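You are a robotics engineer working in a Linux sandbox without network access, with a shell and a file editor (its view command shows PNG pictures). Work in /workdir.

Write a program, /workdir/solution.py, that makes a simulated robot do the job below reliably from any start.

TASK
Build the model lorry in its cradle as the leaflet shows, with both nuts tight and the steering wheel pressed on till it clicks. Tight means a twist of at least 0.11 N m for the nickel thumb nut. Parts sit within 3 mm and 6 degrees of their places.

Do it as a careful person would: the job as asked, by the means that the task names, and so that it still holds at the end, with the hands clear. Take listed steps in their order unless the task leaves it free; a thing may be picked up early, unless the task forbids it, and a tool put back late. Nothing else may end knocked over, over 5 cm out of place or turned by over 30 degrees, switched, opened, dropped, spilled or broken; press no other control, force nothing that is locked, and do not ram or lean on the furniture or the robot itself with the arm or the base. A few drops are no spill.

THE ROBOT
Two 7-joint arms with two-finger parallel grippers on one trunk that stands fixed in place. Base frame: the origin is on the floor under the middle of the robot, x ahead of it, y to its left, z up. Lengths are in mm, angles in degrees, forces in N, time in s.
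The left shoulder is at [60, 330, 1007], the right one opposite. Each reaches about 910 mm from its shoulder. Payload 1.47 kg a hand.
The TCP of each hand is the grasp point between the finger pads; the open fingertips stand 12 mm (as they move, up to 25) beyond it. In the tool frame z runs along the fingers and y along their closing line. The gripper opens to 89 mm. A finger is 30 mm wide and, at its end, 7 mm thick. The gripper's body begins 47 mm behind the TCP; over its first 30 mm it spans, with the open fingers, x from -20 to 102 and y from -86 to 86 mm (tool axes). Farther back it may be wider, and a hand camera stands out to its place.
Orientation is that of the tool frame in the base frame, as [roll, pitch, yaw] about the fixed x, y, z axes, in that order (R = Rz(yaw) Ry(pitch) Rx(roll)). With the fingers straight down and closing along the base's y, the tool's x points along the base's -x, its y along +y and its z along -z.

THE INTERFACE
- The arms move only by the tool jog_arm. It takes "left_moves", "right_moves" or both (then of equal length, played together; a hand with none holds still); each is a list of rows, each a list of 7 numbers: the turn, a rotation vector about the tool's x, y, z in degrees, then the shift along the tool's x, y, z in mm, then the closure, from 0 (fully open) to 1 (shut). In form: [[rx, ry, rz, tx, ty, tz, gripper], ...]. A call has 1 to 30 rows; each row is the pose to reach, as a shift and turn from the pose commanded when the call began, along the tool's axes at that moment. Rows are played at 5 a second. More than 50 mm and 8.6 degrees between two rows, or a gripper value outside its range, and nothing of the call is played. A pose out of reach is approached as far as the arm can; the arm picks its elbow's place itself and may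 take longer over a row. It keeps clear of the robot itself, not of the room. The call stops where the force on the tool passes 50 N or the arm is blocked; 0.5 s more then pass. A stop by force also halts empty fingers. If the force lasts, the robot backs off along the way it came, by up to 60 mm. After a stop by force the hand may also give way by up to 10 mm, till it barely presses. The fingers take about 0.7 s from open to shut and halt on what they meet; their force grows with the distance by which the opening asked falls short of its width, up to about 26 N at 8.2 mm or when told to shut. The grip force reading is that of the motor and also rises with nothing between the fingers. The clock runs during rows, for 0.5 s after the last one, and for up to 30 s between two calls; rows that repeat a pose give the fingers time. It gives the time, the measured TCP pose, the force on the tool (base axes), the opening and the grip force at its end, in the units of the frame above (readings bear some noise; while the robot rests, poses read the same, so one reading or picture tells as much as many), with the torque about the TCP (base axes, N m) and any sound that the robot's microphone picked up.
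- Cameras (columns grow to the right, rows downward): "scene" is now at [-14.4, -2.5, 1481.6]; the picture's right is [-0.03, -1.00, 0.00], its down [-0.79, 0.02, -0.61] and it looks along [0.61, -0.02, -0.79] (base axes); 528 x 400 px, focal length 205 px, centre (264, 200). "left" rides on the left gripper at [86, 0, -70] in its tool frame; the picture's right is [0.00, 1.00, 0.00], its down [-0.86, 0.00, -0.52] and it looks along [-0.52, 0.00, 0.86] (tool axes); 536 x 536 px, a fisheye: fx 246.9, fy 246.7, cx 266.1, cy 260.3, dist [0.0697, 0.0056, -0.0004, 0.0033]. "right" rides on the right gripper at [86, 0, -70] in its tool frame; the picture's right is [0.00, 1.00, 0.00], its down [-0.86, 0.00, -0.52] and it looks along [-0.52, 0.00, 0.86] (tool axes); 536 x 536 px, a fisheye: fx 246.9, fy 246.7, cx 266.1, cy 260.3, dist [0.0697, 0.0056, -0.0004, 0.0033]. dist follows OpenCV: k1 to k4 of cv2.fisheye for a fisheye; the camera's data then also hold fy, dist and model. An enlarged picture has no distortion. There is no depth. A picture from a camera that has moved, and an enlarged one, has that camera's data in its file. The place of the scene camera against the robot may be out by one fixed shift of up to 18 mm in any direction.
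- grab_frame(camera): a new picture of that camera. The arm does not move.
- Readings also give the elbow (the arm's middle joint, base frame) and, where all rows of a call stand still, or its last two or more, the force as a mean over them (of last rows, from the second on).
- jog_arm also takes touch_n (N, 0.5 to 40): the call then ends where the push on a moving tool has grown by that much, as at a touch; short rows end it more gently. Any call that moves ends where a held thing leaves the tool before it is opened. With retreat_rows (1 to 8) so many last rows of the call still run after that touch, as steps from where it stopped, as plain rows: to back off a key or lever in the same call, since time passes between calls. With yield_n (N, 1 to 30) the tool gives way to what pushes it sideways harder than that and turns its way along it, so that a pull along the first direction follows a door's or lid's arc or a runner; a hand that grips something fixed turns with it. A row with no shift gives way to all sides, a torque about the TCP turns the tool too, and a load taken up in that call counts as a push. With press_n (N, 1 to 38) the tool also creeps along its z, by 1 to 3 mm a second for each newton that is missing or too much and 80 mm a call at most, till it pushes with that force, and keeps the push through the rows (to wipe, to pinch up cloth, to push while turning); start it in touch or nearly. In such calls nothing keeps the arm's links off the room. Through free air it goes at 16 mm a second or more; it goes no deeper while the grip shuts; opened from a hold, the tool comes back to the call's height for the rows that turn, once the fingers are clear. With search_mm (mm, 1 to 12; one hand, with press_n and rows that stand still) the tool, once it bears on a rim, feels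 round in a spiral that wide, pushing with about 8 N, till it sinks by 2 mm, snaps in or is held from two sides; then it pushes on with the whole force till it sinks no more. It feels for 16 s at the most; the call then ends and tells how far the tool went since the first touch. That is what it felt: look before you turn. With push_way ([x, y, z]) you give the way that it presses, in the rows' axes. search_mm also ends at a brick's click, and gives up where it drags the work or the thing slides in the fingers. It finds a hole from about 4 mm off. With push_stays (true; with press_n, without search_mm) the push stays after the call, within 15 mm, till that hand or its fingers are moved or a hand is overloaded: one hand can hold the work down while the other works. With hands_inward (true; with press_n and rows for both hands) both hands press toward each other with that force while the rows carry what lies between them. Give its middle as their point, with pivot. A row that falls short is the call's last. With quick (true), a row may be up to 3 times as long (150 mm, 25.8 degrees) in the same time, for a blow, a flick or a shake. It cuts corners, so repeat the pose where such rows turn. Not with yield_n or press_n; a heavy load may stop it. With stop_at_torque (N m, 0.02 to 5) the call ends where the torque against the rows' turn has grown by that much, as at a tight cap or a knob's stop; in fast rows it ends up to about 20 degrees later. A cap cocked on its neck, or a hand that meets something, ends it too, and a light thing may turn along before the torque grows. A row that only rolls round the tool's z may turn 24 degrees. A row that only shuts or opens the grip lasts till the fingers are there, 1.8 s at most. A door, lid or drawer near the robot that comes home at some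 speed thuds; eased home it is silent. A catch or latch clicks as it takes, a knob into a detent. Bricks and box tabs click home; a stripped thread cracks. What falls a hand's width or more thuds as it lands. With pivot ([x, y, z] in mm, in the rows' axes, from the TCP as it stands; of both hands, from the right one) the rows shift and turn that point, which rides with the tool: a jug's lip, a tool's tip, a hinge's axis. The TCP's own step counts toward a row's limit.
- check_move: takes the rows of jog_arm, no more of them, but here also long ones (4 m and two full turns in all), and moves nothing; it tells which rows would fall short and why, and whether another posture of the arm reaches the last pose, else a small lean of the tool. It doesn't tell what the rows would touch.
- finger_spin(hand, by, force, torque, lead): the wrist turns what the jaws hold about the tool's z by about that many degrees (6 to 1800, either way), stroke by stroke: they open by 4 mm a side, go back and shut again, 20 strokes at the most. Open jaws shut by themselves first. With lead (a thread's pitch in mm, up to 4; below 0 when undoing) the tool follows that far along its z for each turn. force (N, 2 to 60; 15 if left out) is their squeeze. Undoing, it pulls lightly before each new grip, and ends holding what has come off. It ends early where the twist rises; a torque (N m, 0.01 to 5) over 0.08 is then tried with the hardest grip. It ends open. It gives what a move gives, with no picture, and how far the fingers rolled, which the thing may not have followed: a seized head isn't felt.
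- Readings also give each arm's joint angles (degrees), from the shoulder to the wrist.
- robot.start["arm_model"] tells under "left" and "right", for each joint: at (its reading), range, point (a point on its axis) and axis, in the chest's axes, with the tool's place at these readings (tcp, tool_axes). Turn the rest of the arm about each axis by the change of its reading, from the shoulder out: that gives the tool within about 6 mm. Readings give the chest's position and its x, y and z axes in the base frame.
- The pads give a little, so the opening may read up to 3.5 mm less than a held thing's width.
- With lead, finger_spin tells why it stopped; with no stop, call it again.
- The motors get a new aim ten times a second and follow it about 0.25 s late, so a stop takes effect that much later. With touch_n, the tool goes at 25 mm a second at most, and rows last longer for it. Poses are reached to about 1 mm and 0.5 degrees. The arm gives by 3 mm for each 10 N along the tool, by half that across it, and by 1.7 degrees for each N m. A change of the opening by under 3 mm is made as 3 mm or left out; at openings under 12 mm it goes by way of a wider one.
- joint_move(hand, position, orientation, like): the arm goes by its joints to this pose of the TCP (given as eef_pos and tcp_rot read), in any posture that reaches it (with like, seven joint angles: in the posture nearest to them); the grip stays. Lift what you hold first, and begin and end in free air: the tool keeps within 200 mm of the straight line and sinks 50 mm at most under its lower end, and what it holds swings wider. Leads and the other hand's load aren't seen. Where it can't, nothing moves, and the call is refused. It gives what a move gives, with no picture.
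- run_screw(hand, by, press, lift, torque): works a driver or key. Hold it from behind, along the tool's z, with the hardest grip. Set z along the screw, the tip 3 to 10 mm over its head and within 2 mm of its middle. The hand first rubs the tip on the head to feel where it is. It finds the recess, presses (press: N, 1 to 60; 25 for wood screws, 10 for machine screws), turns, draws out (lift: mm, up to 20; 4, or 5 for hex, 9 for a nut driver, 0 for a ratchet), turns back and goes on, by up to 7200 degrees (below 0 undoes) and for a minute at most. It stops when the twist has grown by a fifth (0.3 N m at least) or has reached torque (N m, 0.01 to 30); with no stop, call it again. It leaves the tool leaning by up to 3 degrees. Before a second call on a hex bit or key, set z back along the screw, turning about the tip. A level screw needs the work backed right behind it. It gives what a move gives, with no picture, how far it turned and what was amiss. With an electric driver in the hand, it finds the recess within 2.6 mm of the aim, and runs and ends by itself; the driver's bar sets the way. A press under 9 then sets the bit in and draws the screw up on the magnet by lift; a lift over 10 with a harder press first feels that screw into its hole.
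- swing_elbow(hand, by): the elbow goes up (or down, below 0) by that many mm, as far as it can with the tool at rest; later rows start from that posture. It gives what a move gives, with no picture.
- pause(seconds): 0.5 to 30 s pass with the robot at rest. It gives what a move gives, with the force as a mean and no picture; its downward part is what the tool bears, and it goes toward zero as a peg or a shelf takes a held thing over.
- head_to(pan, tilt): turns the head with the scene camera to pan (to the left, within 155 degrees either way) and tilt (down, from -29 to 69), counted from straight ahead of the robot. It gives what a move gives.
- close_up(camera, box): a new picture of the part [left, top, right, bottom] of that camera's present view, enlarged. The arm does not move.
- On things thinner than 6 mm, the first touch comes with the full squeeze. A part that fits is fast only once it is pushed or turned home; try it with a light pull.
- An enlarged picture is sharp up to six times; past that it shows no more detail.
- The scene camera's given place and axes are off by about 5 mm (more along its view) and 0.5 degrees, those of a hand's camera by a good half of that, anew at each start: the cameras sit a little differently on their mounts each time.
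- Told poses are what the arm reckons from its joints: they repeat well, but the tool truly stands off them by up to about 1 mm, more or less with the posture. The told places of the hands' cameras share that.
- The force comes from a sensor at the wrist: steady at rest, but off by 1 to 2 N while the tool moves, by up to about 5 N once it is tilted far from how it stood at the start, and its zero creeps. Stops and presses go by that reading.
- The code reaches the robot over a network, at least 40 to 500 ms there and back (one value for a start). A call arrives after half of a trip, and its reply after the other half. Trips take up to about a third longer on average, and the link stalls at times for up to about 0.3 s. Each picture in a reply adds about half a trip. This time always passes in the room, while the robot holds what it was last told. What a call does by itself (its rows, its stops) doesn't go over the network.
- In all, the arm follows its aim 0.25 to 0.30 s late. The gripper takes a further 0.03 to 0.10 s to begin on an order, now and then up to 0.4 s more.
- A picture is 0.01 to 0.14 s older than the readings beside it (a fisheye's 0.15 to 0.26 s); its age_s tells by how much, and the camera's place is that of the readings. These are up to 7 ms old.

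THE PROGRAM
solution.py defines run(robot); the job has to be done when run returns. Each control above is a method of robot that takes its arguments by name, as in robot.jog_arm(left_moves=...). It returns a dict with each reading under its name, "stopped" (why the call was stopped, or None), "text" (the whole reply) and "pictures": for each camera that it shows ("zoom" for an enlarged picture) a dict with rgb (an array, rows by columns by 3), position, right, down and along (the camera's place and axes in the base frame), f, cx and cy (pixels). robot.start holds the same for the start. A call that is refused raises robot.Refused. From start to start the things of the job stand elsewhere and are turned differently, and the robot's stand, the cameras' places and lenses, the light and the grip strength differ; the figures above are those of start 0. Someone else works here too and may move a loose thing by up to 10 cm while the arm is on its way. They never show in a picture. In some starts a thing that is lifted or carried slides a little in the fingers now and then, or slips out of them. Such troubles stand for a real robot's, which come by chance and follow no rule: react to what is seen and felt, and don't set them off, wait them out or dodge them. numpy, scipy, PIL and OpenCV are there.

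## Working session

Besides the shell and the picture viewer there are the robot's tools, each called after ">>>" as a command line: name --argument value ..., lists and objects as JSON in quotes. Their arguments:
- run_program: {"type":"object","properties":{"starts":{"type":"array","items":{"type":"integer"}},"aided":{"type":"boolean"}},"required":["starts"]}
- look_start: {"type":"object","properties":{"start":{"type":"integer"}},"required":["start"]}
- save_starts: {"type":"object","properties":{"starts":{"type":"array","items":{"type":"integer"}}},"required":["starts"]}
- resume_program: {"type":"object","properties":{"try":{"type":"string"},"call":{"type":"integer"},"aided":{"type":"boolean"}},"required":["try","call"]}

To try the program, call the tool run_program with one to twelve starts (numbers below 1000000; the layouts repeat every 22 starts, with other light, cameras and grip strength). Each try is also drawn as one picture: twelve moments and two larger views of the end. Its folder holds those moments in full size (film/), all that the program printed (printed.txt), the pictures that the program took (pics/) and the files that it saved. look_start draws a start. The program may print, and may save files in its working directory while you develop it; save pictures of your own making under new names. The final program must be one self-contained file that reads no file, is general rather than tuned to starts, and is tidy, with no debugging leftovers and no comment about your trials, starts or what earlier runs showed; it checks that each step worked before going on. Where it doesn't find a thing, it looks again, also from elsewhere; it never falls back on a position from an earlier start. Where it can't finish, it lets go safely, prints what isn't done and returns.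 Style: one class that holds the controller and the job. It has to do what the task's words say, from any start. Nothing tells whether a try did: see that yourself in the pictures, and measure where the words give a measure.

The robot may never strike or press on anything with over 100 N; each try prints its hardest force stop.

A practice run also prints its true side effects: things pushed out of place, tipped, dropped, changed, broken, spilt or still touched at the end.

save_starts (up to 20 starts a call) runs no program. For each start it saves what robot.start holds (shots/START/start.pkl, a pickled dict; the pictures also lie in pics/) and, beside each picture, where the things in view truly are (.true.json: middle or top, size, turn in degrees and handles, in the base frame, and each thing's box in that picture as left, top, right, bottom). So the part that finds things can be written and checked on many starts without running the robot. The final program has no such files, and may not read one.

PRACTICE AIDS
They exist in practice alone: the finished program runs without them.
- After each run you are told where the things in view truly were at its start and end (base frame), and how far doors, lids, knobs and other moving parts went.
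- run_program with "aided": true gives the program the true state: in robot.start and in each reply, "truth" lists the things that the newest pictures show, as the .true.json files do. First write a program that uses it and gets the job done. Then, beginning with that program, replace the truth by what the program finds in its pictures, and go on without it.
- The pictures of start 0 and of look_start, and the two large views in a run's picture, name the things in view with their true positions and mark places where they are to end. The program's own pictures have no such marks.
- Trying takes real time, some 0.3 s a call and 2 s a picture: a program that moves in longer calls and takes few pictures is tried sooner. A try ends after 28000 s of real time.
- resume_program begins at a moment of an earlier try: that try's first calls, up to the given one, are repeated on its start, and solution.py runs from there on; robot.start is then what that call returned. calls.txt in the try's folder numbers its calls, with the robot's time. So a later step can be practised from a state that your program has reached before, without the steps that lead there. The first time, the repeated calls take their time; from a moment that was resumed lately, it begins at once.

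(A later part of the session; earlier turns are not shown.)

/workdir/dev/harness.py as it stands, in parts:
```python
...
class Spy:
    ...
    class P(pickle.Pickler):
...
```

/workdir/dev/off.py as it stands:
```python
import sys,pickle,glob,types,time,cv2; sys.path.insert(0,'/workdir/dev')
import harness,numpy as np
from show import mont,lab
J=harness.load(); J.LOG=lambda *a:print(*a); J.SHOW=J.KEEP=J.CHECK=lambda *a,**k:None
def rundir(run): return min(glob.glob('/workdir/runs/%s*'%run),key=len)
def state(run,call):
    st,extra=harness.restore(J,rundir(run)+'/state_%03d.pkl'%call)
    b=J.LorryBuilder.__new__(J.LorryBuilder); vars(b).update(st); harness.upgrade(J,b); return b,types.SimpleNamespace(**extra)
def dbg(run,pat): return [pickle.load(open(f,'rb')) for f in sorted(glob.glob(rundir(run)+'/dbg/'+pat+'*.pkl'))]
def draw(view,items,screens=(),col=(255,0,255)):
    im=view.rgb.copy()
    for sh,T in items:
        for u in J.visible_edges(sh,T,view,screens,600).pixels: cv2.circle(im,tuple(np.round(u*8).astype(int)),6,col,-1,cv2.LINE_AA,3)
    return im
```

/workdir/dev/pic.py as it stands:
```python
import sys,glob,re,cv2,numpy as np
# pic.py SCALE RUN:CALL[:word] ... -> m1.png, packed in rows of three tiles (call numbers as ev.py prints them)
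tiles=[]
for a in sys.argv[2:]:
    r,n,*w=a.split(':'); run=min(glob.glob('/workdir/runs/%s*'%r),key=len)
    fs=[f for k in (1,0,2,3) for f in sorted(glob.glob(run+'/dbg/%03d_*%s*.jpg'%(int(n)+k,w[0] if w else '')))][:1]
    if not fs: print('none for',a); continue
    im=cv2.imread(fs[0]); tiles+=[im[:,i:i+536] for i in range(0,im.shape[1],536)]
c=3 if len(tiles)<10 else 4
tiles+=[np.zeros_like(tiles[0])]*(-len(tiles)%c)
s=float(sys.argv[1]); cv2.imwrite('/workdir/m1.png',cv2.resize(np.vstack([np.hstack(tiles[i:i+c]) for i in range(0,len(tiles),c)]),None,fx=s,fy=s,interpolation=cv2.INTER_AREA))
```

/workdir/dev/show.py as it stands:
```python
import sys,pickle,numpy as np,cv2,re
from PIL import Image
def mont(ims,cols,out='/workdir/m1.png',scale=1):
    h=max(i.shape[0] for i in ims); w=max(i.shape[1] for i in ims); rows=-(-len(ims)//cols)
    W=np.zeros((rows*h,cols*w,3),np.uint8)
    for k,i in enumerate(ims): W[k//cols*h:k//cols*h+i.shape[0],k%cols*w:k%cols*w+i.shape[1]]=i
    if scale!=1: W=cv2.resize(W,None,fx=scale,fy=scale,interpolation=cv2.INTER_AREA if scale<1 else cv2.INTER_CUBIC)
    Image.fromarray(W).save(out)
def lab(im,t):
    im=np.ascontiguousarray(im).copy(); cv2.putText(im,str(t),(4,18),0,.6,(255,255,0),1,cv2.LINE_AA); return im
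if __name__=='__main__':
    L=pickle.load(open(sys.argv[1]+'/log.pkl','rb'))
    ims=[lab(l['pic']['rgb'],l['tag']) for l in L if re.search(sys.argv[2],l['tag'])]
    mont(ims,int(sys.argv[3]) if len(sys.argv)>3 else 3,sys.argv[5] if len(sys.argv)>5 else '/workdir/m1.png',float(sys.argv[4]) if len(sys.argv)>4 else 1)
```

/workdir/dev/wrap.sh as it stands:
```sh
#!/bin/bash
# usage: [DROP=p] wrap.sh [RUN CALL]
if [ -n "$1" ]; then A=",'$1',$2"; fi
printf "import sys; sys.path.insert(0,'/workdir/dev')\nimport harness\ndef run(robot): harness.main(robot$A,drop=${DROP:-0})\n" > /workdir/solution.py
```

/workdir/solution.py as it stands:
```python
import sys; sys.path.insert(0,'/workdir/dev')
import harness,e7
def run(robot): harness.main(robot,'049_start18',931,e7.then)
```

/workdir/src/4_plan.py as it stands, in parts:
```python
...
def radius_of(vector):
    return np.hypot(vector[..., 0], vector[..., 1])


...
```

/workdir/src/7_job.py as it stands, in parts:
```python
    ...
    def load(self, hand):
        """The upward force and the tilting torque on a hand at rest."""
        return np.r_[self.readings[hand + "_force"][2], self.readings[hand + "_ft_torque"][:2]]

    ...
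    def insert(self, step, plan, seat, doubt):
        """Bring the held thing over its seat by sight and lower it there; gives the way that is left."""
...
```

```bash
cd /workdir; grep -E "BEFORE|AFTER|drag|press_n|touch_n|SETB|Trace" runs/053_start18/log.txt | cut -c1-260; python3 dev/pic.py 0.6 053:947:locate 053:981:locate
```

```text
BEFORE [ 477.   -532.96  749.75] [-0.    0.91  0.41]
drag right [-31.82 -31.82   0.  ] 2.254736124580446 (array([ 470.12, -522.26,  756.29]), 0, 0)
934 3/2280 jog_a r 16 {'touch_n': 2} [471.0, -522.1, 779.5] [-179.7, 0.0, 0.2] w 0.0 F [-0.5, 0.8, 0.9] [82, -58, -101, 126, -68, 64, 20] stopped in row 16 (right hand): the force on the tool changed by as mu 
935 5/2284 jog_a r 13 {'press_n': 3, 'push_way': [-0.0, -1.2246467991473532e-16, 1.0]} [439.2, -554.2, 777.9] [-179.7, -0.1, 0.2] w 0.0 F [0.2, 1.2, 2.6] [74, -58, -100, 129, -69, 63, 15]  
BEFORE [ 451.02 -561.48  749.57] [0.   0.93 0.37]
drag right [-31.82 -31.82   0.  ] 1.174764281182129 (array([ 454.02, -564.75,  748.77]), 270, 0)
951 26/2327 jog_a r 15 {'touch_n': 2} [454.6, -564.1, 778.3] [-179.8, -0.2, -90.0] w 0.0 F [0.1, 0.5, 0.9] [80, -48, -108, 126, -60, 54, 100] stopped in row 10 (right hand): the force on the tool changed by as mu 
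952 28/2330 jog_a r 13 {'press_n': 3, 'push_way': [-0.0, -1.2246467991473532e-16, 1.0]} [421.8, -596.2, 772.4] [-179.8, -0.2, -89.9] w 0.0 F [-1.3, 0.4, 1.8] [74, -47, -108, 128, -61, 53, 95]  
BEFORE [ 440.78 -568.38  749.73] [-0.01  0.93  0.37]
drag right [-31.82 -31.82   0.  ] 1.0640848542263943 (array([ 443.9 , -571.54,  748.91]), 0, 0)
968 51/2377 jog_a r 16 {'touch_n': 2} [443.8, -571.0, 776.5] [-179.7, -0.2, 0.1] w 0.0 F [-0.7, 0.6, 1.0] [73, -66, -98, 126, -74, 70, 15] stopped in row 12 (right hand): the force on the tool changed by as mu 
969 53/2380 jog_a r 13 {'press_n': 3, 'push_way': [-0.0, -1.2246467991473532e-16, 1.0]} [411.4, -603.1, 769.9] [-179.7, -0.3, 0.1] w 0.0 F [-0.3, 1.2, 1.9] [67, -66, -98, 128, -75, 69, 10]  
AFTER [ 434.44 -573.55  749.39] [-0.18  0.98  0.05]
```

```bash
cd /workdir; ls runs/053_start18/dbg | head -20; python3 - <<'EOF'
import cv2,glob,numpy as np
fs=sorted(glob.glob('/workdir/runs/053_start18/dbg/*locate*.jpg'))
cv2.imwrite('/workdir/m1.png',cv2.resize(np.vstack([cv2.imread(f) for f in fs]),None,fx=.6,fy=.6,interpolation=cv2.INTER_AREA))
EOF
```

```text
939_search_side_board.jpg
939_search_side_board.pkl
948_case.pkl
948_locate_side_board.jpg
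956_search_side_board.jpg
956_search_side_board.pkl
965_case.pkl
965_locate_side_board.jpg
973_search_side_board.jpg
973_search_side_board.pkl
982_case.pkl
982_locate_side_board.jpg
```

View /workdir/m1.png

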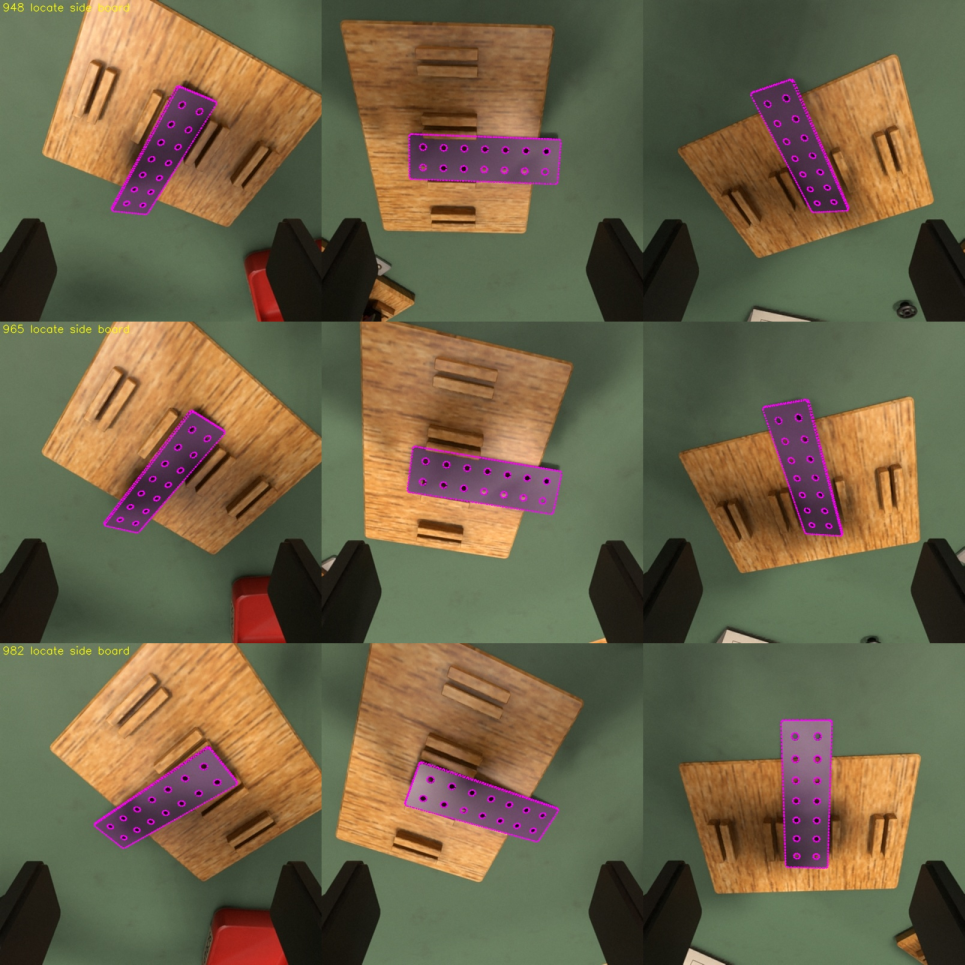

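```bash
cd /workdir; dev/wrap.sh
```

```text
(no output)
```

>>> run_program --starts '[2,4,14,17,18,19,20,21]' --aided true

```text
start 2: the program ran to its end; ended at 1108 s after 641 calls; force stops 0; side effects: none; picture: runs/054_start2/film.png
truly, at the start (base frame, mm): wheel set middle [294.0, -47.0, 759.0], turned 19.0 degrees; wheel set middle [381.0, 11.0, 759.0], turned 98.0 degrees; wheel set middle [542.0, -229.0, 759.0], turned -173.0 degrees; lorry chassis middle [292.0, -315.0, 767.0], turned -123.0 degrees; brass radiator middle [347.0, -138.0, 757.0], turned 110.0 degrees; teal bonnet middle [405.0, -148.0, 755.0], turned 70.0 degrees; red seat middle [720.0, -87.0, 753.0], turned -109.0 degrees; cream cab middle [523.0, -91.0, 769.0], turned -20.0 degrees; teal cab roof middle [453.0, -59.0, 747.0], turned 8.0 degrees; load bed middle [328.0, -656.0, 753.0], turned 19.0 degrees; side board middle [447.0, -569.0, 758.0], turned -93.0 degrees; side board middle [483.0, -571.0, 758.0], turned -93.0 degrees; end board middle [519.0, -572.0, 758.0], turned -93.0 degrees; end board middle [555.0, -574.0, 758.0], turned -93.0 degrees; steering wheel middle [362.0, -72.0, 744.0], turned 131.0 degrees; nickel thumb nut middle [299.0, -441.0, 745.0], turned 120.0 degrees
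truly, at the end (base frame, mm): wheel set middle [432.0, -374.0, 769.0], turned -90.0 degrees; wheel set middle [432.0, -237.0, 769.0], turned 90.0 degrees; wheel set middle [432.0, -330.0, 769.0], turned -90.0 degrees; lorry chassis middle [432.0, -304.0, 789.0], turned -90.0 degrees; brass radiator middle [433.0, -210.0, 802.0], turned 90.0 degrees; teal bonnet middle [433.0, -235.0, 800.0], turned -90.0 degrees; red seat middle [432.0, -286.0, 798.0], turned -91.0 degrees; cream cab middle [432.0, -274.0, 808.0], turned 89.0 degrees; teal cab roof middle [432.0, -274.0, 838.0], turned -91.0 degrees; load bed middle [432.0, -352.0, 798.0], turned -90.0 degrees; side board middle [405.0, -352.0, 809.0], turned -90.0 degrees; side board middle [458.0, -352.0, 809.0], turned -90.0 degrees; end board middle [432.0, -404.0, 809.0], turned 180.0 degrees; end board middle [432.0, -300.0, 809.0], turned 180.0 degrees; steering wheel middle [433.0, -266.0, 812.0], turned 116.0 degrees; nickel thumb nut middle [432.0, -378.0, 800.0], turned -90.0 degrees
Setback: the fingers missed the bonnet.
Setback: the bonnet slipped out of the fingers.
The lorry is built.

start 4: the program ran to its end; ended at 1510 s after 761 calls; force stops 0; side effects: none; picture: runs/054_start4/film.png
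truly, at the start (base frame, mm): wheel set middle [339.0, -76.0, 759.0], turned 7.0 degrees; wheel set middle [261.0, -131.0, 759.0], turned -99.0 degrees; wheel set middle [265.0, -198.0, 759.0], turned -84.0 degrees; lorry chassis middle [279.0, -350.0, 767.0], turned -72.0 degrees; brass radiator middle [422.0, -24.0, 757.0], turned -73.0 degrees; teal bonnet middle [430.0, -181.0, 755.0], turned 175.0 degrees; red seat middle [553.0, -304.0, 753.0], turned -4.0 degrees; cream cab middle [446.0, -79.0, 769.0], turned 109.0 degrees; teal cab roof middle [523.0, -187.0, 747.0], turned 53.0 degrees; load bed middle [326.0, -585.0, 753.0], turned -105.0 degrees; side board middle [422.0, -578.0, 758.0], turned -90.0 degrees; side board middle [458.0, -578.0, 758.0], turned -90.0 degrees; end board middle [494.0, -577.0, 758.0], turned -90.0 degrees; end board middle [530.0, -577.0, 758.0], turned -90.0 degrees; steering wheel middle [280.0, -56.0, 744.0], turned -153.0 degrees; nickel thumb nut middle [435.0, -708.0, 745.0], turned -137.0 degrees
truly, at the end (base frame, mm): wheel set middle [433.0, -382.0, 769.0], turned -90.0 degrees; wheel set middle [433.0, -288.0, 769.0], turned -90.0 degrees; wheel set middle [433.0, -425.0, 769.0], turned -90.0 degrees; lorry chassis middle [434.0, -356.0, 789.0], turned -90.0 degrees; brass radiator middle [433.0, -261.0, 802.0], turned -90.0 degrees; teal bonnet middle [434.0, -286.0, 800.0], turned 90.0 degrees; red seat middle [433.0, -337.0, 798.0], turned -90.0 degrees; cream cab middle [433.0, -327.0, 808.0], turned -90.0 degrees; teal cab roof middle [433.0, -328.0, 838.0], turned 90.0 degrees; load bed middle [434.0, -404.0, 798.0], turned -90.0 degrees; side board middle [408.0, -404.0, 809.0], turned -89.0 degrees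; side board middle [460.0, -404.0, 809.0], turned -90.0 degrees; end board middle [434.0, -352.0, 809.0], turned 1.0 degrees; end board middle [435.0, -457.0, 809.0], turned -180.0 degrees; steering wheel middle [434.0, -318.0, 812.0], turned -11.0 degrees; nickel thumb nut middle [434.0, -430.0, 800.0], turned -92.0 degrees
Setback: the load bed slipped out of the fingers.
Setback: the steering wheel is not home.
The lorry is built.

start 14: the program ran to its end; ended at 1316 s after 714 calls; force stops 0; side effects: none; picture: runs/054_start14/film.png
truly, at the start (base frame, mm): wheel set middle [309.0, -120.0, 759.0], turned -96.0 degrees; wheel set middle [439.0, -184.0, 759.0], turned 119.0 degrees; wheel set middle [270.0, -208.0, 759.0], turned -83.0 degrees; lorry chassis middle [320.0, -363.0, 767.0], turned -87.0 degrees; brass radiator middle [595.0, -185.0, 757.0], turned 94.0 degrees; teal bonnet middle [534.0, -266.0, 755.0], turned 153.0 degrees; red seat middle [363.0, -194.0, 753.0], turned 54.0 degrees; cream cab middle [392.0, -71.0, 769.0], turned 7.0 degrees; teal cab roof middle [533.0, -373.0, 747.0], turned -42.0 degrees; load bed middle [345.0, -618.0, 753.0], turned 103.0 degrees; side board middle [451.0, -572.0, 758.0], turned -69.0 degrees; side board middle [485.0, -559.0, 758.0], turned -69.0 degrees; end board middle [519.0, -546.0, 758.0], turned -69.0 degrees; end board middle [552.0, -533.0, 758.0], turned -69.0 degrees; steering wheel middle [562.0, -59.0, 744.0], turned -176.0 degrees; nickel thumb nut middle [333.0, -500.0, 745.0], turned 101.0 degrees
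truly, at the end (base frame, mm): wheel set middle [433.0, -286.0, 769.0], turned -90.0 degrees; wheel set middle [433.0, -380.0, 769.0], turned 90.0 degrees; wheel set middle [433.0, -423.0, 769.0], turned -90.0 degrees; lorry chassis middle [434.0, -353.0, 789.0], turned -90.0 degrees; brass radiator middle [434.0, -258.0, 802.0], turned -90.0 degrees; teal bonnet middle [434.0, -283.0, 800.0], turned 90.0 degrees; red seat middle [434.0, -334.0, 798.0], turned -91.0 degrees; cream cab middle [433.0, -323.0, 808.0], turned 90.0 degrees; teal cab roof middle [433.0, -323.0, 838.0], turned -89.0 degrees; load bed middle [434.0, -401.0, 798.0], turned -89.0 degrees; side board middle [408.0, -402.0, 809.0], turned -89.0 degrees; side board middle [460.0, -401.0, 809.0], turned -89.0 degrees; end board middle [433.0, -349.0, 809.0], turned 1.0 degrees; end board middle [435.0, -453.0, 809.0], turned 1.0 degrees; steering wheel middle [434.0, -315.0, 812.0], turned -11.0 degrees; nickel thumb nut middle [434.0, -375.0, 800.0], turned -108.0 degrees
Setback: the chassis slipped out of the fingers.
Setback: the seat is not home.
Setback: the radiator slipped out of the fingers.
The lorry is built.

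start 17: the program ran to its end; ended at 1241 s after 566 calls; force stops 0; side effects: none; picture: runs/054_start17/film.png
truly, at the start (base frame, mm): wheel set middle [531.0, 126.0, 759.0], turned 31.0 degrees; wheel set middle [307.0, 15.0, 759.0], turned -149.0 degrees; wheel set middle [348.0, -96.0, 759.0], turned 46.0 degrees; lorry chassis middle [501.0, -163.0, 767.0], turned -77.0 degrees; brass radiator middle [539.0, 189.0, 757.0], turned 47.0 degrees; teal bonnet middle [531.0, 296.0, 755.0], turned -111.0 degrees; red seat middle [469.0, 168.0, 753.0], turned 29.0 degrees; cream cab middle [393.0, 46.0, 769.0], turned -21.0 degrees; teal cab roof middle [715.0, 5.0, 747.0], turned 174.0 degrees; load bed middle [766.0, -400.0, 753.0], turned -110.0 degrees; side board middle [774.0, -203.0, 758.0], turned -40.0 degrees; side board middle [797.0, -175.0, 758.0], turned -40.0 degrees; end board middle [820.0, -147.0, 758.0], turned -40.0 degrees; end board middle [843.0, -120.0, 758.0], turned -40.0 degrees; steering wheel middle [633.0, 105.0, 744.0], turned 72.0 degrees; nickel thumb nut middle [697.0, -325.0, 745.0], turned -148.0 degrees
truly, at the end (base frame, mm): wheel set middle [611.0, -70.0, 769.0], turned 135.0 degrees; wheel set middle [641.0, -101.0, 769.0], turned 135.0 degrees; wheel set middle [545.0, -4.0, 769.0], turned 135.0 degrees; lorry chassis middle [594.0, -52.0, 789.0], turned -45.0 degrees; brass radiator middle [527.0, 15.0, 802.0], turned 134.0 degrees; teal bonnet middle [544.0, -2.0, 800.0], turned 134.0 degrees; red seat middle [580.0, -38.0, 798.0], turned -46.0 degrees; cream cab middle [572.0, -30.0, 808.0], turned 135.0 degrees; teal cab roof middle [573.0, -29.0, 838.0], turned 135.0 degrees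; load bed middle [627.0, -86.0, 798.0], turned -44.0 degrees; side board middle [645.0, -67.0, 809.0], turned -44.0 degrees; side board middle [609.0, -105.0, 809.0], turned -44.0 degrees; end board middle [665.0, -123.0, 809.0], turned 46.0 degrees; end board middle [590.0, -50.0, 809.0], turned -134.0 degrees; steering wheel middle [567.0, -25.0, 812.0], turned 131.0 degrees; nickel thumb nut middle [646.0, -104.0, 800.0], turned 104.0 degrees
The lorry is built.

start 18: the program ran to its end; ended at 1138 s after 546 calls; force stops 0; side effects: none; picture: runs/054_start18/film.png
truly, at the start (base frame, mm): wheel set middle [417.0, -114.0, 759.0], turned -75.0 degrees; wheel set middle [282.0, -48.0, 759.0], turned -95.0 degrees; wheel set middle [276.0, -125.0, 759.0], turned -84.0 degrees; lorry chassis middle [308.0, -352.0, 767.0], turned 133.0 degrees; brass radiator middle [344.0, -176.0, 757.0], turned 5.0 degrees; teal bonnet middle [549.0, -277.0, 755.0], turned -108.0 degrees; red seat middle [302.0, -206.0, 753.0], turned -159.0 degrees; cream cab middle [555.0, -104.0, 769.0], turned -8.0 degrees; teal cab roof middle [439.0, -34.0, 747.0], turned 114.0 degrees; load bed middle [320.0, -552.0, 753.0], turned 17.0 degrees; side board middle [458.0, -524.0, 758.0], turned -91.0 degrees; side board middle [494.0, -524.0, 758.0], turned -91.0 degrees; end board middle [530.0, -525.0, 758.0], turned -91.0 degrees; end board middle [566.0, -525.0, 758.0], turned -91.0 degrees; steering wheel middle [567.0, -408.0, 744.0], turned 100.0 degrees; nickel thumb nut middle [377.0, -653.0, 745.0], turned -174.0 degrees
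truly, at the end (base frame, mm): wheel set middle [433.0, -238.0, 769.0], turned -90.0 degrees; wheel set middle [432.0, -332.0, 769.0], turned -90.0 degrees; wheel set middle [432.0, -375.0, 769.0], turned -90.0 degrees; lorry chassis middle [433.0, -306.0, 789.0], turned -91.0 degrees; brass radiator middle [434.0, -211.0, 802.0], turned -91.0 degrees; teal bonnet middle [434.0, -236.0, 800.0], turned 89.0 degrees; red seat middle [433.0, -287.0, 798.0], turned -91.0 degrees; cream cab middle [434.0, -277.0, 808.0], turned -91.0 degrees; teal cab roof middle [434.0, -276.0, 838.0], turned 89.0 degrees; load bed middle [432.0, -354.0, 798.0], turned 90.0 degrees; side board middle [406.0, -354.0, 809.0], turned -90.0 degrees; side board middle [458.0, -354.0, 809.0], turned 90.0 degrees; end board middle [432.0, -406.0, 809.0], turned -180.0 degrees; end board middle [432.0, -301.0, 809.0], turned -180.0 degrees; steering wheel middle [433.0, -268.0, 812.0], turned -21.0 degrees; nickel thumb nut middle [432.0, -328.0, 800.0], turned 169.0 degrees
The lorry is built.

start 19: the program ran to its end; ended at 1366 s after 668 calls; force stops 0; side effects: none; picture: runs/054_start19/film.png
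truly, at the start (base frame, mm): wheel set middle [284.0, 177.0, 759.0], turned -52.0 degrees; wheel set middle [328.0, 116.0, 759.0], turned -42.0 degrees; wheel set middle [432.0, 327.0, 759.0], turned 1.0 degrees; lorry chassis middle [479.0, 45.0, 767.0], turned 134.0 degrees; brass radiator middle [484.0, 163.0, 757.0], turned -148.0 degrees; teal bonnet middle [433.0, 193.0, 755.0], turned 44.0 degrees; red seat middle [474.0, 227.0, 753.0], turned -50.0 degrees; cream cab middle [655.0, 163.0, 769.0], turned -83.0 degrees; teal cab roof middle [581.0, 252.0, 747.0], turned -131.0 degrees; load bed middle [665.0, -201.0, 753.0], turned -78.0 degrees; side board middle [730.0, -69.0, 758.0], turned -66.0 degrees; side board middle [763.0, -54.0, 758.0], turned -66.0 degrees; end board middle [796.0, -40.0, 758.0], turned -66.0 degrees; end board middle [829.0, -25.0, 758.0], turned -66.0 degrees; steering wheel middle [692.0, 112.0, 744.0], turned -104.0 degrees; nickel thumb nut middle [558.0, -113.0, 745.0], turned -155.0 degrees
truly, at the end (base frame, mm): wheel set middle [611.0, 71.0, 769.0], turned -45.0 degrees; wheel set middle [545.0, 138.0, 769.0], turned -45.0 degrees; wheel set middle [642.0, 40.0, 769.0], turned -45.0 degrees; lorry chassis middle [594.0, 90.0, 789.0], turned -45.0 degrees; brass radiator middle [527.0, 157.0, 802.0], turned 135.0 degrees; teal bonnet middle [545.0, 139.0, 800.0], turned -46.0 degrees; red seat middle [581.0, 103.0, 798.0], turned -46.0 degrees; cream cab middle [573.0, 110.0, 808.0], turned 135.0 degrees; teal cab roof middle [573.0, 110.0, 838.0], turned 134.0 degrees; load bed middle [628.0, 55.0, 798.0], turned -45.0 degrees; side board middle [646.0, 73.0, 809.0], turned -45.0 degrees; side board middle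 [609.0, 37.0, 809.0], turned -45.0 degrees; end board middle [591.0, 92.0, 809.0], turned -135.0 degrees; end board middle [664.0, 18.0, 809.0], turned -135.0 degrees; steering wheel middle [567.0, 117.0, 812.0], turned -43.0 degrees; nickel thumb nut middle [609.0, 74.0, 800.0], turned -139.0 degrees
Setback: the side board slipped out of the fingers.
The lorry is built.

start 20: the program ran to its end; ended at 2323 s after 1031 calls; force stops 0; side effects: ly steering is still touched; picture: runs/054_start20/film.png
truly, at the start (base frame, mm): wheel set middle [399.0, 263.0, 759.0], turned -141.0 degrees; wheel set middle [467.0, 116.0, 759.0], turned -81.0 degrees; wheel set middle [644.0, -81.0, 759.0], turned 28.0 degrees; lorry chassis middle [392.0, -51.0, 767.0], turned -108.0 degrees; brass radiator middle [589.0, 143.0, 757.0], turned -85.0 degrees; teal bonnet middle [659.0, 128.0, 755.0], turned -167.0 degrees; red seat middle [595.0, 273.0, 753.0], turned 82.0 degrees; cream cab middle [504.0, 228.0, 769.0], turned -135.0 degrees; teal cab roof middle [833.0, 180.0, 747.0], turned -101.0 degrees; load bed middle [392.0, -232.0, 753.0], turned -90.0 degrees; side board middle [527.0, -230.0, 758.0], turned -99.0 degrees; side board middle [563.0, -236.0, 758.0], turned -99.0 degrees; end board middle [598.0, -241.0, 758.0], turned -99.0 degrees; end board middle [634.0, -247.0, 758.0], turned -99.0 degrees; steering wheel middle [566.0, 180.0, 744.0], turned -142.0 degrees; nickel thumb nut middle [629.0, 63.0, 745.0], turned -87.0 degrees
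truly, at the end (base frame, mm): wheel set middle [532.0, 63.0, 769.0], turned -90.0 degrees; wheel set middle [532.0, -31.0, 769.0], turned -90.0 degrees; wheel set middle [532.0, -74.0, 769.0], turned 90.0 degrees; lorry chassis middle [532.0, -5.0, 789.0], turned -89.0 degrees; brass radiator middle [531.0, 91.0, 802.0], turned 91.0 degrees; teal bonnet middle [531.0, 65.0, 800.0], turned 90.0 degrees; red seat middle [532.0, 14.0, 798.0], turned -89.0 degrees; cream cab middle [504.0, 228.0, 769.0], turned -135.0 degrees; teal cab roof middle [833.0, 180.0, 747.0], turned -101.0 degrees; load bed middle [533.0, -53.0, 798.0], turned -88.0 degrees; side board middle [559.0, -52.0, 809.0], turned -89.0 degrees; side board middle [506.0, -53.0, 809.0], turned 92.0 degrees; end board middle [531.0, -1.0, 809.0], turned -179.0 degrees; end board middle [535.0, -104.0, 809.0], turned -178.0 degrees; steering wheel middle [427.0, 69.0, 1046.0], turned 90.0 degrees; nickel thumb nut middle [533.0, -79.0, 800.0], turned -174.0 degrees
Setback: the fingers missed the nut.
Setback: the side board slipped out of the fingers.
Setback: the side board slipped out of the fingers.
Setback: the radiator slipped out of the fingers.
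Setback: joint_move was refused (it found no way there; nothing moved).
Setback: joint_move was refused (it found no way there; nothing moved).
Setback: joint_move was refused (it found no way there; nothing moved).
Setback: joint_move was refused (it found no way there; nothing moved).
Setback: joint_move was refused (it found no way there; nothing moved).
Setback: joint_move was refused (it found no way there; nothing moved).
Setback: joint_move was refused (it found no way there; nothing moved).
Setback: joint_move was refused (it found no way there; nothing moved).
Setback: joint_move was refused (it found no way there; nothing moved).
EXC RuntimeError('stuck')

start 21: the program ran to its end; ended at 1035 s after 567 calls; force stops 0; side effects: none; picture: runs/054_start21/film.png
truly, at the start (base frame, mm): wheel set middle [467.0, 309.0, 759.0], turned -32.0 degrees; wheel set middle [396.0, 222.0, 759.0], turned -25.0 degrees; wheel set middle [419.0, 84.0, 759.0], turned -161.0 degrees; lorry chassis middle [520.0, -50.0, 767.0], turned 132.0 degrees; brass radiator middle [470.0, 382.0, 757.0], turned -54.0 degrees; teal bonnet middle [442.0, 162.0, 755.0], turned -137.0 degrees; red seat middle [594.0, -16.0, 753.0], turned 21.0 degrees; cream cab middle [287.0, 192.0, 769.0], turned -114.0 degrees; teal cab roof middle [535.0, 262.0, 747.0], turned -70.0 degrees; load bed middle [739.0, -204.0, 753.0], turned 142.0 degrees; side board middle [754.0, -63.0, 758.0], turned -25.0 degrees; side board middle [769.0, -30.0, 758.0], turned -25.0 degrees; end board middle [784.0, 2.0, 758.0], turned -25.0 degrees; end board middle [799.0, 35.0, 758.0], turned -25.0 degrees; steering wheel middle [634.0, 209.0, 744.0], turned -141.0 degrees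; nickel thumb nut middle [694.0, 178.0, 745.0], turned -29.0 degrees
truly, at the end (base frame, mm): wheel set middle [641.0, 40.0, 769.0], turned -45.0 degrees; wheel set middle [610.0, 71.0, 769.0], turned -46.0 degrees; wheel set middle [545.0, 138.0, 769.0], turned 134.0 degrees; lorry chassis middle [592.0, 89.0, 789.0], turned -46.0 degrees; brass radiator middle [527.0, 157.0, 802.0], turned -46.0 degrees; teal bonnet middle [544.0, 140.0, 800.0], turned -46.0 degrees; red seat middle [580.0, 103.0, 798.0], turned -46.0 degrees; cream cab middle [572.0, 112.0, 808.0], turned 134.0 degrees; teal cab roof middle [571.0, 112.0, 838.0], turned 134.0 degrees; load bed middle [626.0, 55.0, 798.0], turned 135.0 degrees; side board middle [607.0, 37.0, 809.0], turned -45.0 degrees; side board middle [645.0, 73.0, 809.0], turned -45.0 degrees; end board middle [663.0, 18.0, 809.0], turned 45.0 degrees; end board middle [589.0, 91.0, 809.0], turned 45.0 degrees; steering wheel middle [566.0, 117.0, 812.0], turned -112.0 degrees; nickel thumb nut middle [644.0, 36.0, 800.0], turned 30.0 degrees
The lorry is built.
```

```bash
cd /workdir; L=runs/054_start20/log.txt; n=$(grep -n REFUSED $L | head -1 | cut -d: -f1); sed -n "$((n-22)),$((n+12))p" $L | cut -c1-290
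```

```text
779 1011/1762 jog_a l 14  [618.9, 270.3, 821.3] [179.4, -69.7, -49.7] w 59.8 F [-0.2, 0.6, -0.5] [-13, 28, 2, 125, 106, 58, -153]  
   refit radiator [1.02 1.02 1.02] [ 0.49 -0.87  0.35] 0.15
plan radiator ('left', 'c12.7 w36', 'tip', array([-11.99,   0.  ,   3.67]), array([-50.17,  70.  ,   0.  ]), array([ 90.92, -20.  ,   0.  ]), 'goal 0 room 12.3')
781 1012/1765 jog_a l 2  [618.9, 270.2, 821.3] [179.4, -69.7, -49.7] w 59.8 F [-0.2, 0.6, -0.5] [-13, 28, 2, 125, 106, 58, -153]  
782 1013/1767 jog_a l 6  [619.3, 270.6, 778.6] [-179.5, -70.0, -50.7] w 50.0 F [0.0, 0.4, -0.6] [-13, 35, 2, 123, 108, 60, -158]  
783 1014/1769 jog_a l 2 {'touch_n': 3} [618.9, 269.3, 769.2] [-179.6, -70.0, -50.7] w 50.0 F [-0.3, 0.5, -0.4] [-13, 36, 2, 122, 109, 60, -159]  
784 1014/1771 jog_a l 3 {'touch_n': 3} [619.4, 270.6, 763.6] [-179.6, -69.9, -50.7] w 50.0 F [-0.3, 0.3, -0.3] [-13, 38, 2, 122, 109, 60, -160]  
785 1015/1772 jog_a l 2  [619.3, 270.4, 763.6] [-179.6, -69.9, -50.7] w 36.0 F [-0.4, 0.4, -0.6] [-13, 38, 2, 122, 109, 60, -160]  
grasp [0.18 0.4  0.3 ] [ 0.1   0.1  -0.18] 36.0
786 1016/1774 jog_a l 3  [619.4, 270.4, 808.5] [-179.5, -69.9, -50.7] w 36.0 F [-0.2, 0.8, -0.9] [-13, 30, 2, 125, 107, 59, -155]  
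787 1019/1781 jog_a l 28  [531.1, 65.0, 858.2] [180.0, 19.9, 91.0] w 36.0 F [-0.3, 0.5, -0.4] [2, 47, 33, 74, 174, -55, -62]  
   truth in hand [-13.76  -0.3   14.33] tilt 0
   apparent 0.2 
   hand radiator [0.58 0.6 ] [-0.09  0.18 -0.04] [ 0.01 -0.1  -0.  ]
   lorry 0.45 [ 0.88 -0.89 -0.54] [-0.05 -0.03  0.56]
error [-0.98 44.84] [0.02 0.1  0.41]
789 1021/1783 jog_a l 2  [531.2, 65.2, 858.3] [179.9, 19.9, 91.0] w 36.0 F [-0.3, 0.5, -0.5] [2, 47, 33, 74, 174, -55, -62]  
790 1025/1789 jog_a l 30  [528.9, 88.7, 857.8] [-179.7, 19.6, -88.7] w 36.0 F [-0.3, 0.3, -0.6] [34, 72, 5, 26, 159, -94, 128]  {'left hand out of reach, approached as far as the arm can': 'row 26 (row 26: joint 6 at its end (1 is at the shoulder); short by 1.0 mm and 4.0 degrees)'}
791 1026/1791 jog_a l 2  [528.9, 88.6, 857.7] [-179.7, 19.7, -88.7] w 36.0 F [-0.5, 0.3, -0.6] [34, 73, 6, 24, 159, -95, 127]  
792 1030/1798 jog_a l 30  [482.6, 113.1, 1010.8] [-179.9, 5.6, 54.7] w 36.0 F [-0.2, 0.2, -0.7] [-5, 45, 64, 66, 146, -89, -76]  
793 1032/1802 jog_a l 14  [463.6, 121.9, 1068.3] [-179.7, -0.1, -27.4] w 36.0 F [-0.4, 0.3, -0.7] [-2, 38, 61, 64, 147, -95, -158]  
794 1033/1803 swing l 0 {'by': 400} [463.2, 121.4, 1068.6] [-179.8, -0.1, -27.4] w 36.0 F [-0.5, 0.5, -0.7] [15, 30, 23, 62, 168, -90, -172]  {'left hand out of reach, approached as far as the arm can': 'row 1'}
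795 joint_move REFUSED it found no way there; nothing moved
SETBACK joint_move was refused (it found no way there; nothing moved)
796 1034/1805 jog_a l 2  [462.8, 122.1, 1092.7] [-179.5, -0.4, -27.4] w 36.0 F [-0.1, 0.6, -0.7] [20, 31, 14, 55, 172, -95, -175]  {'left hand out of reach, approached as far as the arm can': 'row 1 (row 1: joint 6, 7 at its end (1 is at the shoulder); short by 5.0 mm and 0.0 degrees)'}
797 1035/1806 jog_a l 2  [462.7, 122.2, 1092.7] [-179.5, -0.4, -27.3] w 36.0 F [-0.1, 0.5, -0.7] [20, 31, 15, 55, 172, -95, -175]  
798 1036/1810 jog_a l 13  [394.8, -60.3, 805.8] [-179.5, -0.5, -49.3] w 36.0 F [-0.2, 0.5, -0.8] [26, 56, 46, 75, 138, -65, -153]  
799 1039/1817 jog_a l 30 {'touch_n': 2} [394.6, -61.1, 777.2] [-179.5, -0.5, -49.2] w 36.0 F [-0.4, 0.4, -0.4] [28, 58, 43, 76, 138, -62, -153]  
800 1040/1818 jog_a l 18 {'touch_n': 2} [394.7, -60.7, 777.2] [-179.5, -0.5, -49.2] w 36.0 F [-0.3, 0.4, -0.1] [28, 58, 43, 76, 138, -62, -153] stopped in row 2 (left hand): the force on the tool changed by as much 
801 1040/1820 jog_a l 3  [395.0, -59.9, 777.1] [-179.6, -0.5, -49.2] w 36.0 F [-0.4, -0.1, 2.0] [27, 58, 43, 76, 138, -62, -153]  
step 17.5 2.8 [-0.02  0.03]
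802 1041/1822 jog_a l 3  [395.0, -59.9, 777.1] [-179.6, -0.4, -49.2] w 36.0 F [-0.7, 0.8, 4.3] [27, 58, 43, 76, 138, -62, -153]  
step 17.5 5.1 [0.02 0.07]
803 1042/1824 jog_a l 2  [395.0, -59.8, 777.1] [-179.5, -0.5, -49.2] w 68.3 F [-0.2, 0.5, -0.4] [27, 58, 43, 76, 138, -62, -153]  
804 1042/1825 jog_a l 2  [394.3, -59.0, 810.0] [-179.5, -0.5, -49.2] w 68.3 F [-0.1, 0.3, -0.5] [26, 55, 45, 76, 139, -65, -153]  
```

```bash
cd /workdir; python3 - <<'EOF'
import pickle,glob,numpy as np
np.set_printoptions(suppress=True,linewidth=200,precision=2)
s=pickle.load(open(sorted(glob.glob('shots/*/start.pkl'))[0],'rb'))
for h in('left','right'):
    m=s['arm_model'][h]
    for k,v in m.items(): print(h,k,np.array(v).tolist())
EOF
grep -h "unwound" runs/05[0-4]*/log.txt | cut -c1-120 | head -40; grep -c REFUSED runs/0[45]*/log.txt | grep -v ":0"
```

```text
left at [47.25, -9.74, -18.46, 115.53, -3.26, 73.68, -150.05]
left range [[-175.0, 175.0], [-116.0, 118.0], [-175.0, 175.0], [-3.0, 181.0], [-175.0, 175.0], [-95.0, 178.0], [-175.0, 175.0]]
left point [[60.0, 330.0, 0.0], [60.0, 330.0, 0.0], [26.3, 366.4, 288.8], [71.9, 341.7, 297.2], [377.7, 170.5, 275.6], [377.7, 170.5, 275.6], [443.7, 132.6, 178.7]]
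left axis [[0.0, 0.0, -1.0], [0.7344, 0.6788, 0.0], [0.1149, -0.1243, -0.9856], [0.4847, 0.873, -0.0536], [-0.8319, 0.4791, 0.28], [0.4993, 0.8664, 0.001], [-0.0014, -0.0004, 1.0]]
left slides [False, False, False, False, False, False, False]
left tcp [443.9, 132.7, 28.9]
left tool_axes [[-1.0, 0.0, -0.0014], [0.0, 1.0, 0.0004], [0.0014, 0.0004, -1.0]]
right at [67.43, -38.04, -47.96, 121.03, -27.32, 86.99, -152.19]
right range [[-175.0, 175.0], [-116.0, 118.0], [-175.0, 175.0], [-3.0, 181.0], [-175.0, 175.0], [-95.0, 178.0], [-175.0, 175.0]]
right point [[60.0, -330.0, 0.0], [60.0, -330.0, 0.0], [-9.3, -496.7, 230.8], [37.3, -486.1, 252.4], [359.5, -356.1, 303.3], [359.5, -356.1, 303.3], [426.8, -320.7, 206.3]]
right axis [[0.0, 0.0, 1.0], [-0.9234, 0.3839, 0.0], [-0.2365, -0.569, 0.7876], [-0.3939, 0.7972, 0.4576], [0.8831, 0.4663, -0.0523], [-0.467, 0.8843, -0.0008], [0.0005, -0.0007, -1.0]]
right slides [False, False, False, False, False, False, False]
right tcp [426.9, -320.8, 56.5]
right tool_axes [[-1.0, -0.0006, -0.0005], [-0.0006, 1.0, -0.0007], [0.0005, -0.0007, -1.0]]
unwound [  26.   30.  -29.   62. -166.  -90.  170.] [ 16.  -5.  -5. 106.  -1.  79.   1.]
unwound [ 127.    9. -125.  106.    8.   80.   -6.] [  8.  -5.  -2. 106.  -0.  79.   0.]
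unwound [ 126.    8. -124.  105.    7.   80.   -6.] [ 10.  -4.  -3. 105.  -0.  80.   0.]
unwound [ 131.    8. -128.  105.    6.   80.   -5.] [  8.  -5.  -1. 105.   0.  79.  -0.]
unwound [ 156.    5. -151.  105.    3.   80.   -2.] [ 10.  -5.  -3. 105.   0.  80.   0.]
unwound [-78.  10. 122. 105.  -8.  80.   6.] [ 40.  -5.   0. 105.   0.  79.  -0.]
unwound [ 88.  -7. -51. 105.  -5.  80.   4.] [ 34.  -5.  -1. 105.   0.  80.  -1.]
unwound [-99.   8. 125. 105.  -7.  80.   5.] [ 14.  -4.   7. 105.   1.  80.  -1.]
unwound [-109.   14.  113.  105.  -13.   80.   11.] [ -6.  -5.   2. 106.   0.  79.  -0.]
unwound [-114.    9.  125.  105.   -7.   80.    6.] [  5.  -5.   2. 106.   0.  79.   0.]
unwound [-116.    6.  146.  105.   -3.   80.    2.] [ 26.  -5.   2. 105.   0.  80.  -0.]
unwound [  19.   35.   48.   62.  155.  -93. -163.] [ 37.  -5.   6. 106.   0.  79.  -1.]
unwound [108. -16. -69. 105. -15.  81.  12.] [ 30.  -5.  -0. 105.   0.  79.  -0.]
unwound [-84.   8. 127. 105.  -6.  80.   5.] [ 37.  -4.   2. 105.   0.  80.   0.]
unwound [ 86.  -9. -58. 105.  -7.  80.   6.] [ 24.  -4.  -1. 105.   0.  79.   0.]
runs/045_start10/log.txt:1
runs/054_start20/log.txt:9
```

```bash
cd /workdir; cat > dev/fk.py <<'EOF'
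import pickle,glob,numpy as np
from scipy.spatial.transform import Rotation as R
np.set_printoptions(suppress=True,linewidth=200,precision=1)
s=pickle.load(open(sorted(glob.glob('/workdir/shots/*/start.pkl'))[0],'rb'))
def fk(q,h='left'):
    m=s['arm_model'][h]; T=np.eye(4)
    for a,a0,p,ax in zip(q,m['at'],m['point'],m['axis']):
        M=np.eye(4); M[:3,:3]=R.from_rotvec(np.array(ax)/np.linalg.norm(ax)*(a-a0),degrees=True).as_matrix(); M[:3,3]=p-M[:3,:3]@p; T=T@M
    E=np.eye(4); E[:3,:3]=np.array(m['tool_axes']).T; E[:3,3]=m['tcp']; T=T@E; T[2,3]+=1007.1; return T
def dev(a,b,h='left'):
    a,b=np.array(a,float),np.array(b,float); P=np.array([fk(a+(b-a)*t,h)[:3,3] for t in np.linspace(0,1,41)])
    L=P[0]+(P[-1]-P[0])*np.linspace(0,1,41)[:,None]
    return np.round([np.linalg.norm(P[:,None]-L,axis=2).min(1).max(),min(P[0,2],P[-1,2])-P[:,2].min()]),P[0],P[-1]
if __name__=='__main__':
    print(dev([26,30,-29,62,-166,-90,170],[16,-5,-5,106,-1,79,1],'right'))
    print(dev([19,35,48,62,155,-93,-163],[37,-5,6,106,0,79,-1]))
    print(dev([15,30,23,62,168,-90,-172],[27,-5,0,106,0,79,0]))
    print(dev([127,9,-125,106,8,80,-6],[8,-5,-2,106,0,79,0],'right'))
    for q in ([0,-5,0,106,0,79,0],[0,-20,0,130,0,20,0],[0,0,0,120,0,0,0],[0,0,0,120,180,0,180],[0,0,0,120,180,-30,180],[0,0,0,120,180,-60,180]): T=fk(q); print(q,T[:3,3],T[:3,2],T[:3,0])
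EOF
python3 dev/fk.py
```

```text
(array([347.,   0.]), array([ 508.2, -249.4, 1071.8]), array([ 506.3, -247.7, 1067.4]))
(array([348.,   5.]), array([ 391.4,   18.5, 1066.4]), array([ 391.6,   20.2, 1067.3]))
(array([350.,   3.]), array([ 464.9,  122.7, 1066. ]), array([ 464.3,  124. , 1067.5]))
(array([46., 46.]), array([ 508.2, -277.2, 1065.3]), array([ 511.3, -282.7, 1067.5]))
[0, -5, 0, 106, 0, 79, 0] [ 513.7  330.  1067.5] [-0.  0. -1.] [ 1.  0. -0.]
[0, -20, 0, 130, 0, 20, 0] [ 595.3  329.9 1155.7] [ 0.8  0.  -0.6] [0.6 0.  0.8]
[0, 0, 0, 120, 0, 0, 0] [ 699.6  329.9 1138.4] [ 0.9  0.  -0.5] [0.5 0.  0.9]
[0, 0, 0, 120, 180, 0, 180] [ 623.6  329.9 1006.8] [ 0.9 -0.  -0.5] [0.5 0.  0.9]
[0, 0, 0, 120, 180, -30, 180] [505.4 329.9 944.3] [ 0.5 -0.  -0.9] [0.9 0.  0.5]
[0, 0, 0, 120, 180, -60, 180] [371.8 329.9 949.2] [-0. -0. -1.] [ 1.  0. -0.]
```

```bash
cd /workdir/dev; cat > t3.py <<'EOF'
from fk import *
def path(a,b,h='left'):
    a,b=np.array(a,float),np.array(b,float); P=np.array([fk(a+(b-a)*t,h)[:3,3] for t in np.linspace(0,1,41)])
    return dev(a,b,h)[0],'rmax',np.hypot(P[:,0]-60,P[:,1]-330).max().round(),'z',P[:,2].min().round(),P[:,2].max().round()
for j2,j4,j6 in ((-35,135,0),(-25,140,0),(-15,140,0),(-40,150,0),(-30,150,0)):
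    print(j2,j4,fk([0,j2,0,j4,170,0,170])[:3,3],fk([0,j2,0,j4,0,0,0])[:3,3],fk([0,j2,0,j4,0,0,0])[:3,2])
    for q0 in ([15,30,23,62,168,-90,-172],[19,35,48,62,155,-93,-163],[2,35,33,70,174,-80,-62],[34,60,5,36,159,-94,128],[-20,10,50,100,-150,-70,60]):
        T=fk(q0); f=-np.degrees(np.arctan2(T[1,3]-330,T[0,3]-60)); q1=[f,j2,0,j4,q0[4],0,q0[6]]; q2=[f,j2,0,j4,0,0,0]; q3=[f,-5,0,106,0,79,0]
        print('  ',T[:3,3],*path(q0,q1),'|',*path(q1,q2),'|',*path(q2,q3))
EOF
python3 t3.py; cd ..; python3 - <<'EOF'
import sys; sys.path.insert(0,'dev')
from off import *
for r in ('054_start2','054_start20','054_start17','054_start14'):
    f=sorted(glob.glob('runs/%s/state_2*.pkl'%r))[0]; b,_=state(r,int(f[-7:-4])); o=b.others
    print(r,'top',o[:,2].max(),[ (h,[int(J.radius_of(o[o[:,2]>z]-b.shoulder[h]).min()) if (o[:,2]>z).any() else None for z in (900,1000,1050,1100)]) for h in J.HANDS])
EOF
```

```text
-35 135 [ 515.7  343.1 1177.5] [ 541.9  329.9 1326.1] [ 1.   0.  -0.2]
   [ 464.9  122.7 1066. ] [33.  0.] rmax 488.0 z 1066.0 1178.0 | [68.  0.] rmax 482.0 z 1178.0 1326.0 | [51.  0.] rmax 519.0 z 1068.0 1326.0
   [ 391.4   18.5 1066.4] [42.  0.] rmax 495.0 z 1066.0 1183.0 | [60.  0.] rmax 482.0 z 1183.0 1326.0 | [51.  0.] rmax 519.0 z 1068.0 1326.0
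   [476.3 117.2 994.4] [34.  0.] rmax 494.0 z 994.0 1177.0 | [72.  0.] rmax 482.0 z 1177.0 1326.0 | [51.  0.] rmax 519.0 z 1068.0 1326.0
   [520.1  89.8 930. ] [70.  0.] rmax 558.0 z 930.0 1181.0 | [62.  0.] rmax 482.0 z 1181.0 1326.0 | [51.  0.] rmax 519.0 z 1068.0 1326.0
   [ 334.4   34.1 1068.4] [61. 27.] rmax 470.0 z 1041.0 1186.0 | [56.  0.] rmax 482.0 z 1186.0 1326.0 | [51.  0.] rmax 519.0 z 1068.0 1326.0
-25 140 [ 518.9  343.1 1048.2] [ 582.7  329.9 1184.9] [ 0.9  0.  -0.4]
   [ 464.9  122.7 1066. ] [28.  1.] rmax 484.0 z 1047.0 1066.0 | [68.  0.] rmax 523.0 z 1049.0 1185.0 | [40.  0.] rmax 532.0 z 1068.0 1185.0
   [ 391.4   18.5 1066.4] [42. 12.] rmax 491.0 z 1041.0 1066.0 | [60.  0.] rmax 523.0 z 1054.0 1185.0 | [40.  0.] rmax 532.0 z 1068.0 1185.0
   [476.3 117.2 994.4] [21.  5.] rmax 485.0 z 990.0 1048.0 | [72.  0.] rmax 523.0 z 1048.0 1185.0 | [40.  0.] rmax 532.0 z 1068.0 1185.0
   [520.1  89.8 930. ] [62.  0.] rmax 551.0 z 930.0 1052.0 | [62.  0.] rmax 523.0 z 1052.0 1185.0 | [40.  0.] rmax 532.0 z 1068.0 1185.0
   [ 334.4   34.1 1068.4] [49. 46.] rmax 465.0 z 1010.0 1068.0 | [56.  0.] rmax 523.0 z 1056.0 1185.0 | [40.  0.] rmax 532.0 z 1068.0 1185.0
-15 140 [519.1 343.1 967.9] [ 605.6  329.9 1091.5] [ 0.8  0.  -0.6]
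   [ 464.9  122.7 1066. ] [29.  0.] rmax 486.0 z 968.0 1066.0 | [68.  0.] rmax 546.0 z 968.0 1091.0 | [27. 11.] rmax 547.0 z 1056.0 1091.0
   [ 391.4   18.5 1066.4] [41.  0.] rmax 492.0 z 973.0 1066.0 | [60.  0.] rmax 546.0 z 973.0 1091.0 | [27. 11.] rmax 547.0 z 1056.0 1091.0
   [476.3 117.2 994.4] [32.  8.] rmax 483.0 z 959.0 994.0 | [72.  0.] rmax 546.0 z 967.0 1091.0 | [27. 11.] rmax 547.0 z 1056.0 1091.0
   [520.1  89.8 930. ] [52.  0.] rmax 549.0 z 930.0 975.0 | [62.  0.] rmax 546.0 z 971.0 1091.0 | [27. 11.] rmax 547.0 z 1056.0 1091.0
   [ 334.4   34.1 1068.4] [11.  5.] rmax 466.0 z 970.0 1068.0 | [56.  0.] rmax 546.0 z 975.0 1091.0 | [27. 11.] rmax 547.0 z 1056.0 1091.0
-40 150 [ 466.5  343.1 1066.2] [ 518.1  329.9 1208. ] [ 0.9 -0.  -0.3]
   [ 464.9  122.7 1066. ] [11.  0.] rmax 462.0 z 1066.0 1073.0 | [68.  0.] rmax 458.0 z 1067.0 1208.0 | [36.  0.] rmax 491.0 z 1068.0 1208.0
   [ 391.4   18.5 1066.4] [21.  5.] rmax 468.0 z 1061.0 1075.0 | [60.  0.] rmax 458.0 z 1072.0 1208.0 | [36.  0.] rmax 491.0 z 1068.0 1208.0
   [476.3 117.2 994.4] [19.  0.] rmax 470.0 z 994.0 1066.0 | [72.  0.] rmax 458.0 z 1066.0 1208.0 | [36.  0.] rmax 491.0 z 1068.0 1208.0
   [520.1  89.8 930. ] [77.  0.] rmax 540.0 z 930.0 1077.0 | [62.  0.] rmax 458.0 z 1070.0 1208.0 | [36.  0.] rmax 491.0 z 1068.0 1208.0
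   [ 334.4   34.1 1068.4] [60. 53.] rmax 426.0 z 1016.0 1075.0 | [56.  0.] rmax 458.0 z 1075.0 1208.0 | [36.  0.] rmax 491.0 z 1068.0 1208.0
-30 150 [470.6 343.1 994.8] [ 546.   329.9 1125.4] [ 0.9 -0.  -0.5]
   [ 464.9  122.7 1066. ] [22.  0.] rmax 465.0 z 995.0 1066.0 | [68.  0.] rmax 486.0 z 995.0 1125.0 | [34.  2.] rmax 502.0 z 1066.0 1125.0
   [ 391.4   18.5 1066.4] [35.  0.] rmax 471.0 z 1000.0 1066.0 | [60.  0.] rmax 486.0 z 1000.0 1125.0 | [34.  2.] rmax 502.0 z 1066.0 1125.0
   [476.3 117.2 994.4] [18. 10.] rmax 469.0 z 984.0 994.0 | [72.  0.] rmax 486.0 z 994.0 1125.0 | [34.  2.] rmax 502.0 z 1066.0 1125.0
   [520.1  89.8 930. ] [67.  0.] rmax 539.0 z 930.0 1013.0 | [62.  0.] rmax 486.0 z 998.0 1125.0 | [34.  2.] rmax 502.0 z 1066.0 1125.0
   [ 334.4   34.1 1068.4] [17. 15.] rmax 426.0 z 988.0 1068.0 | [56.  0.] rmax 486.0 z 1003.0 1125.0 | [34.  2.] rmax 502.0 z 1066.0 1125.0
054_start2 top 1067.0085681561345 [('left', [832, 845, 845, None]), ('right', [572, 577, 578, None])]
054_start20 top 1067.7700940568495 [('left', [745, 792, 799, None]), ('right', [641, 641, 641, None])]
054_start17 top 1067.5315954383445 [('left', [592, 592, 592, None]), ('right', [783, 790, 796, None])]
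054_start14 top 1068.0828383274975 [('left', [789, 789, 789, None]), ('right', [592, 592, 602, None])]
```

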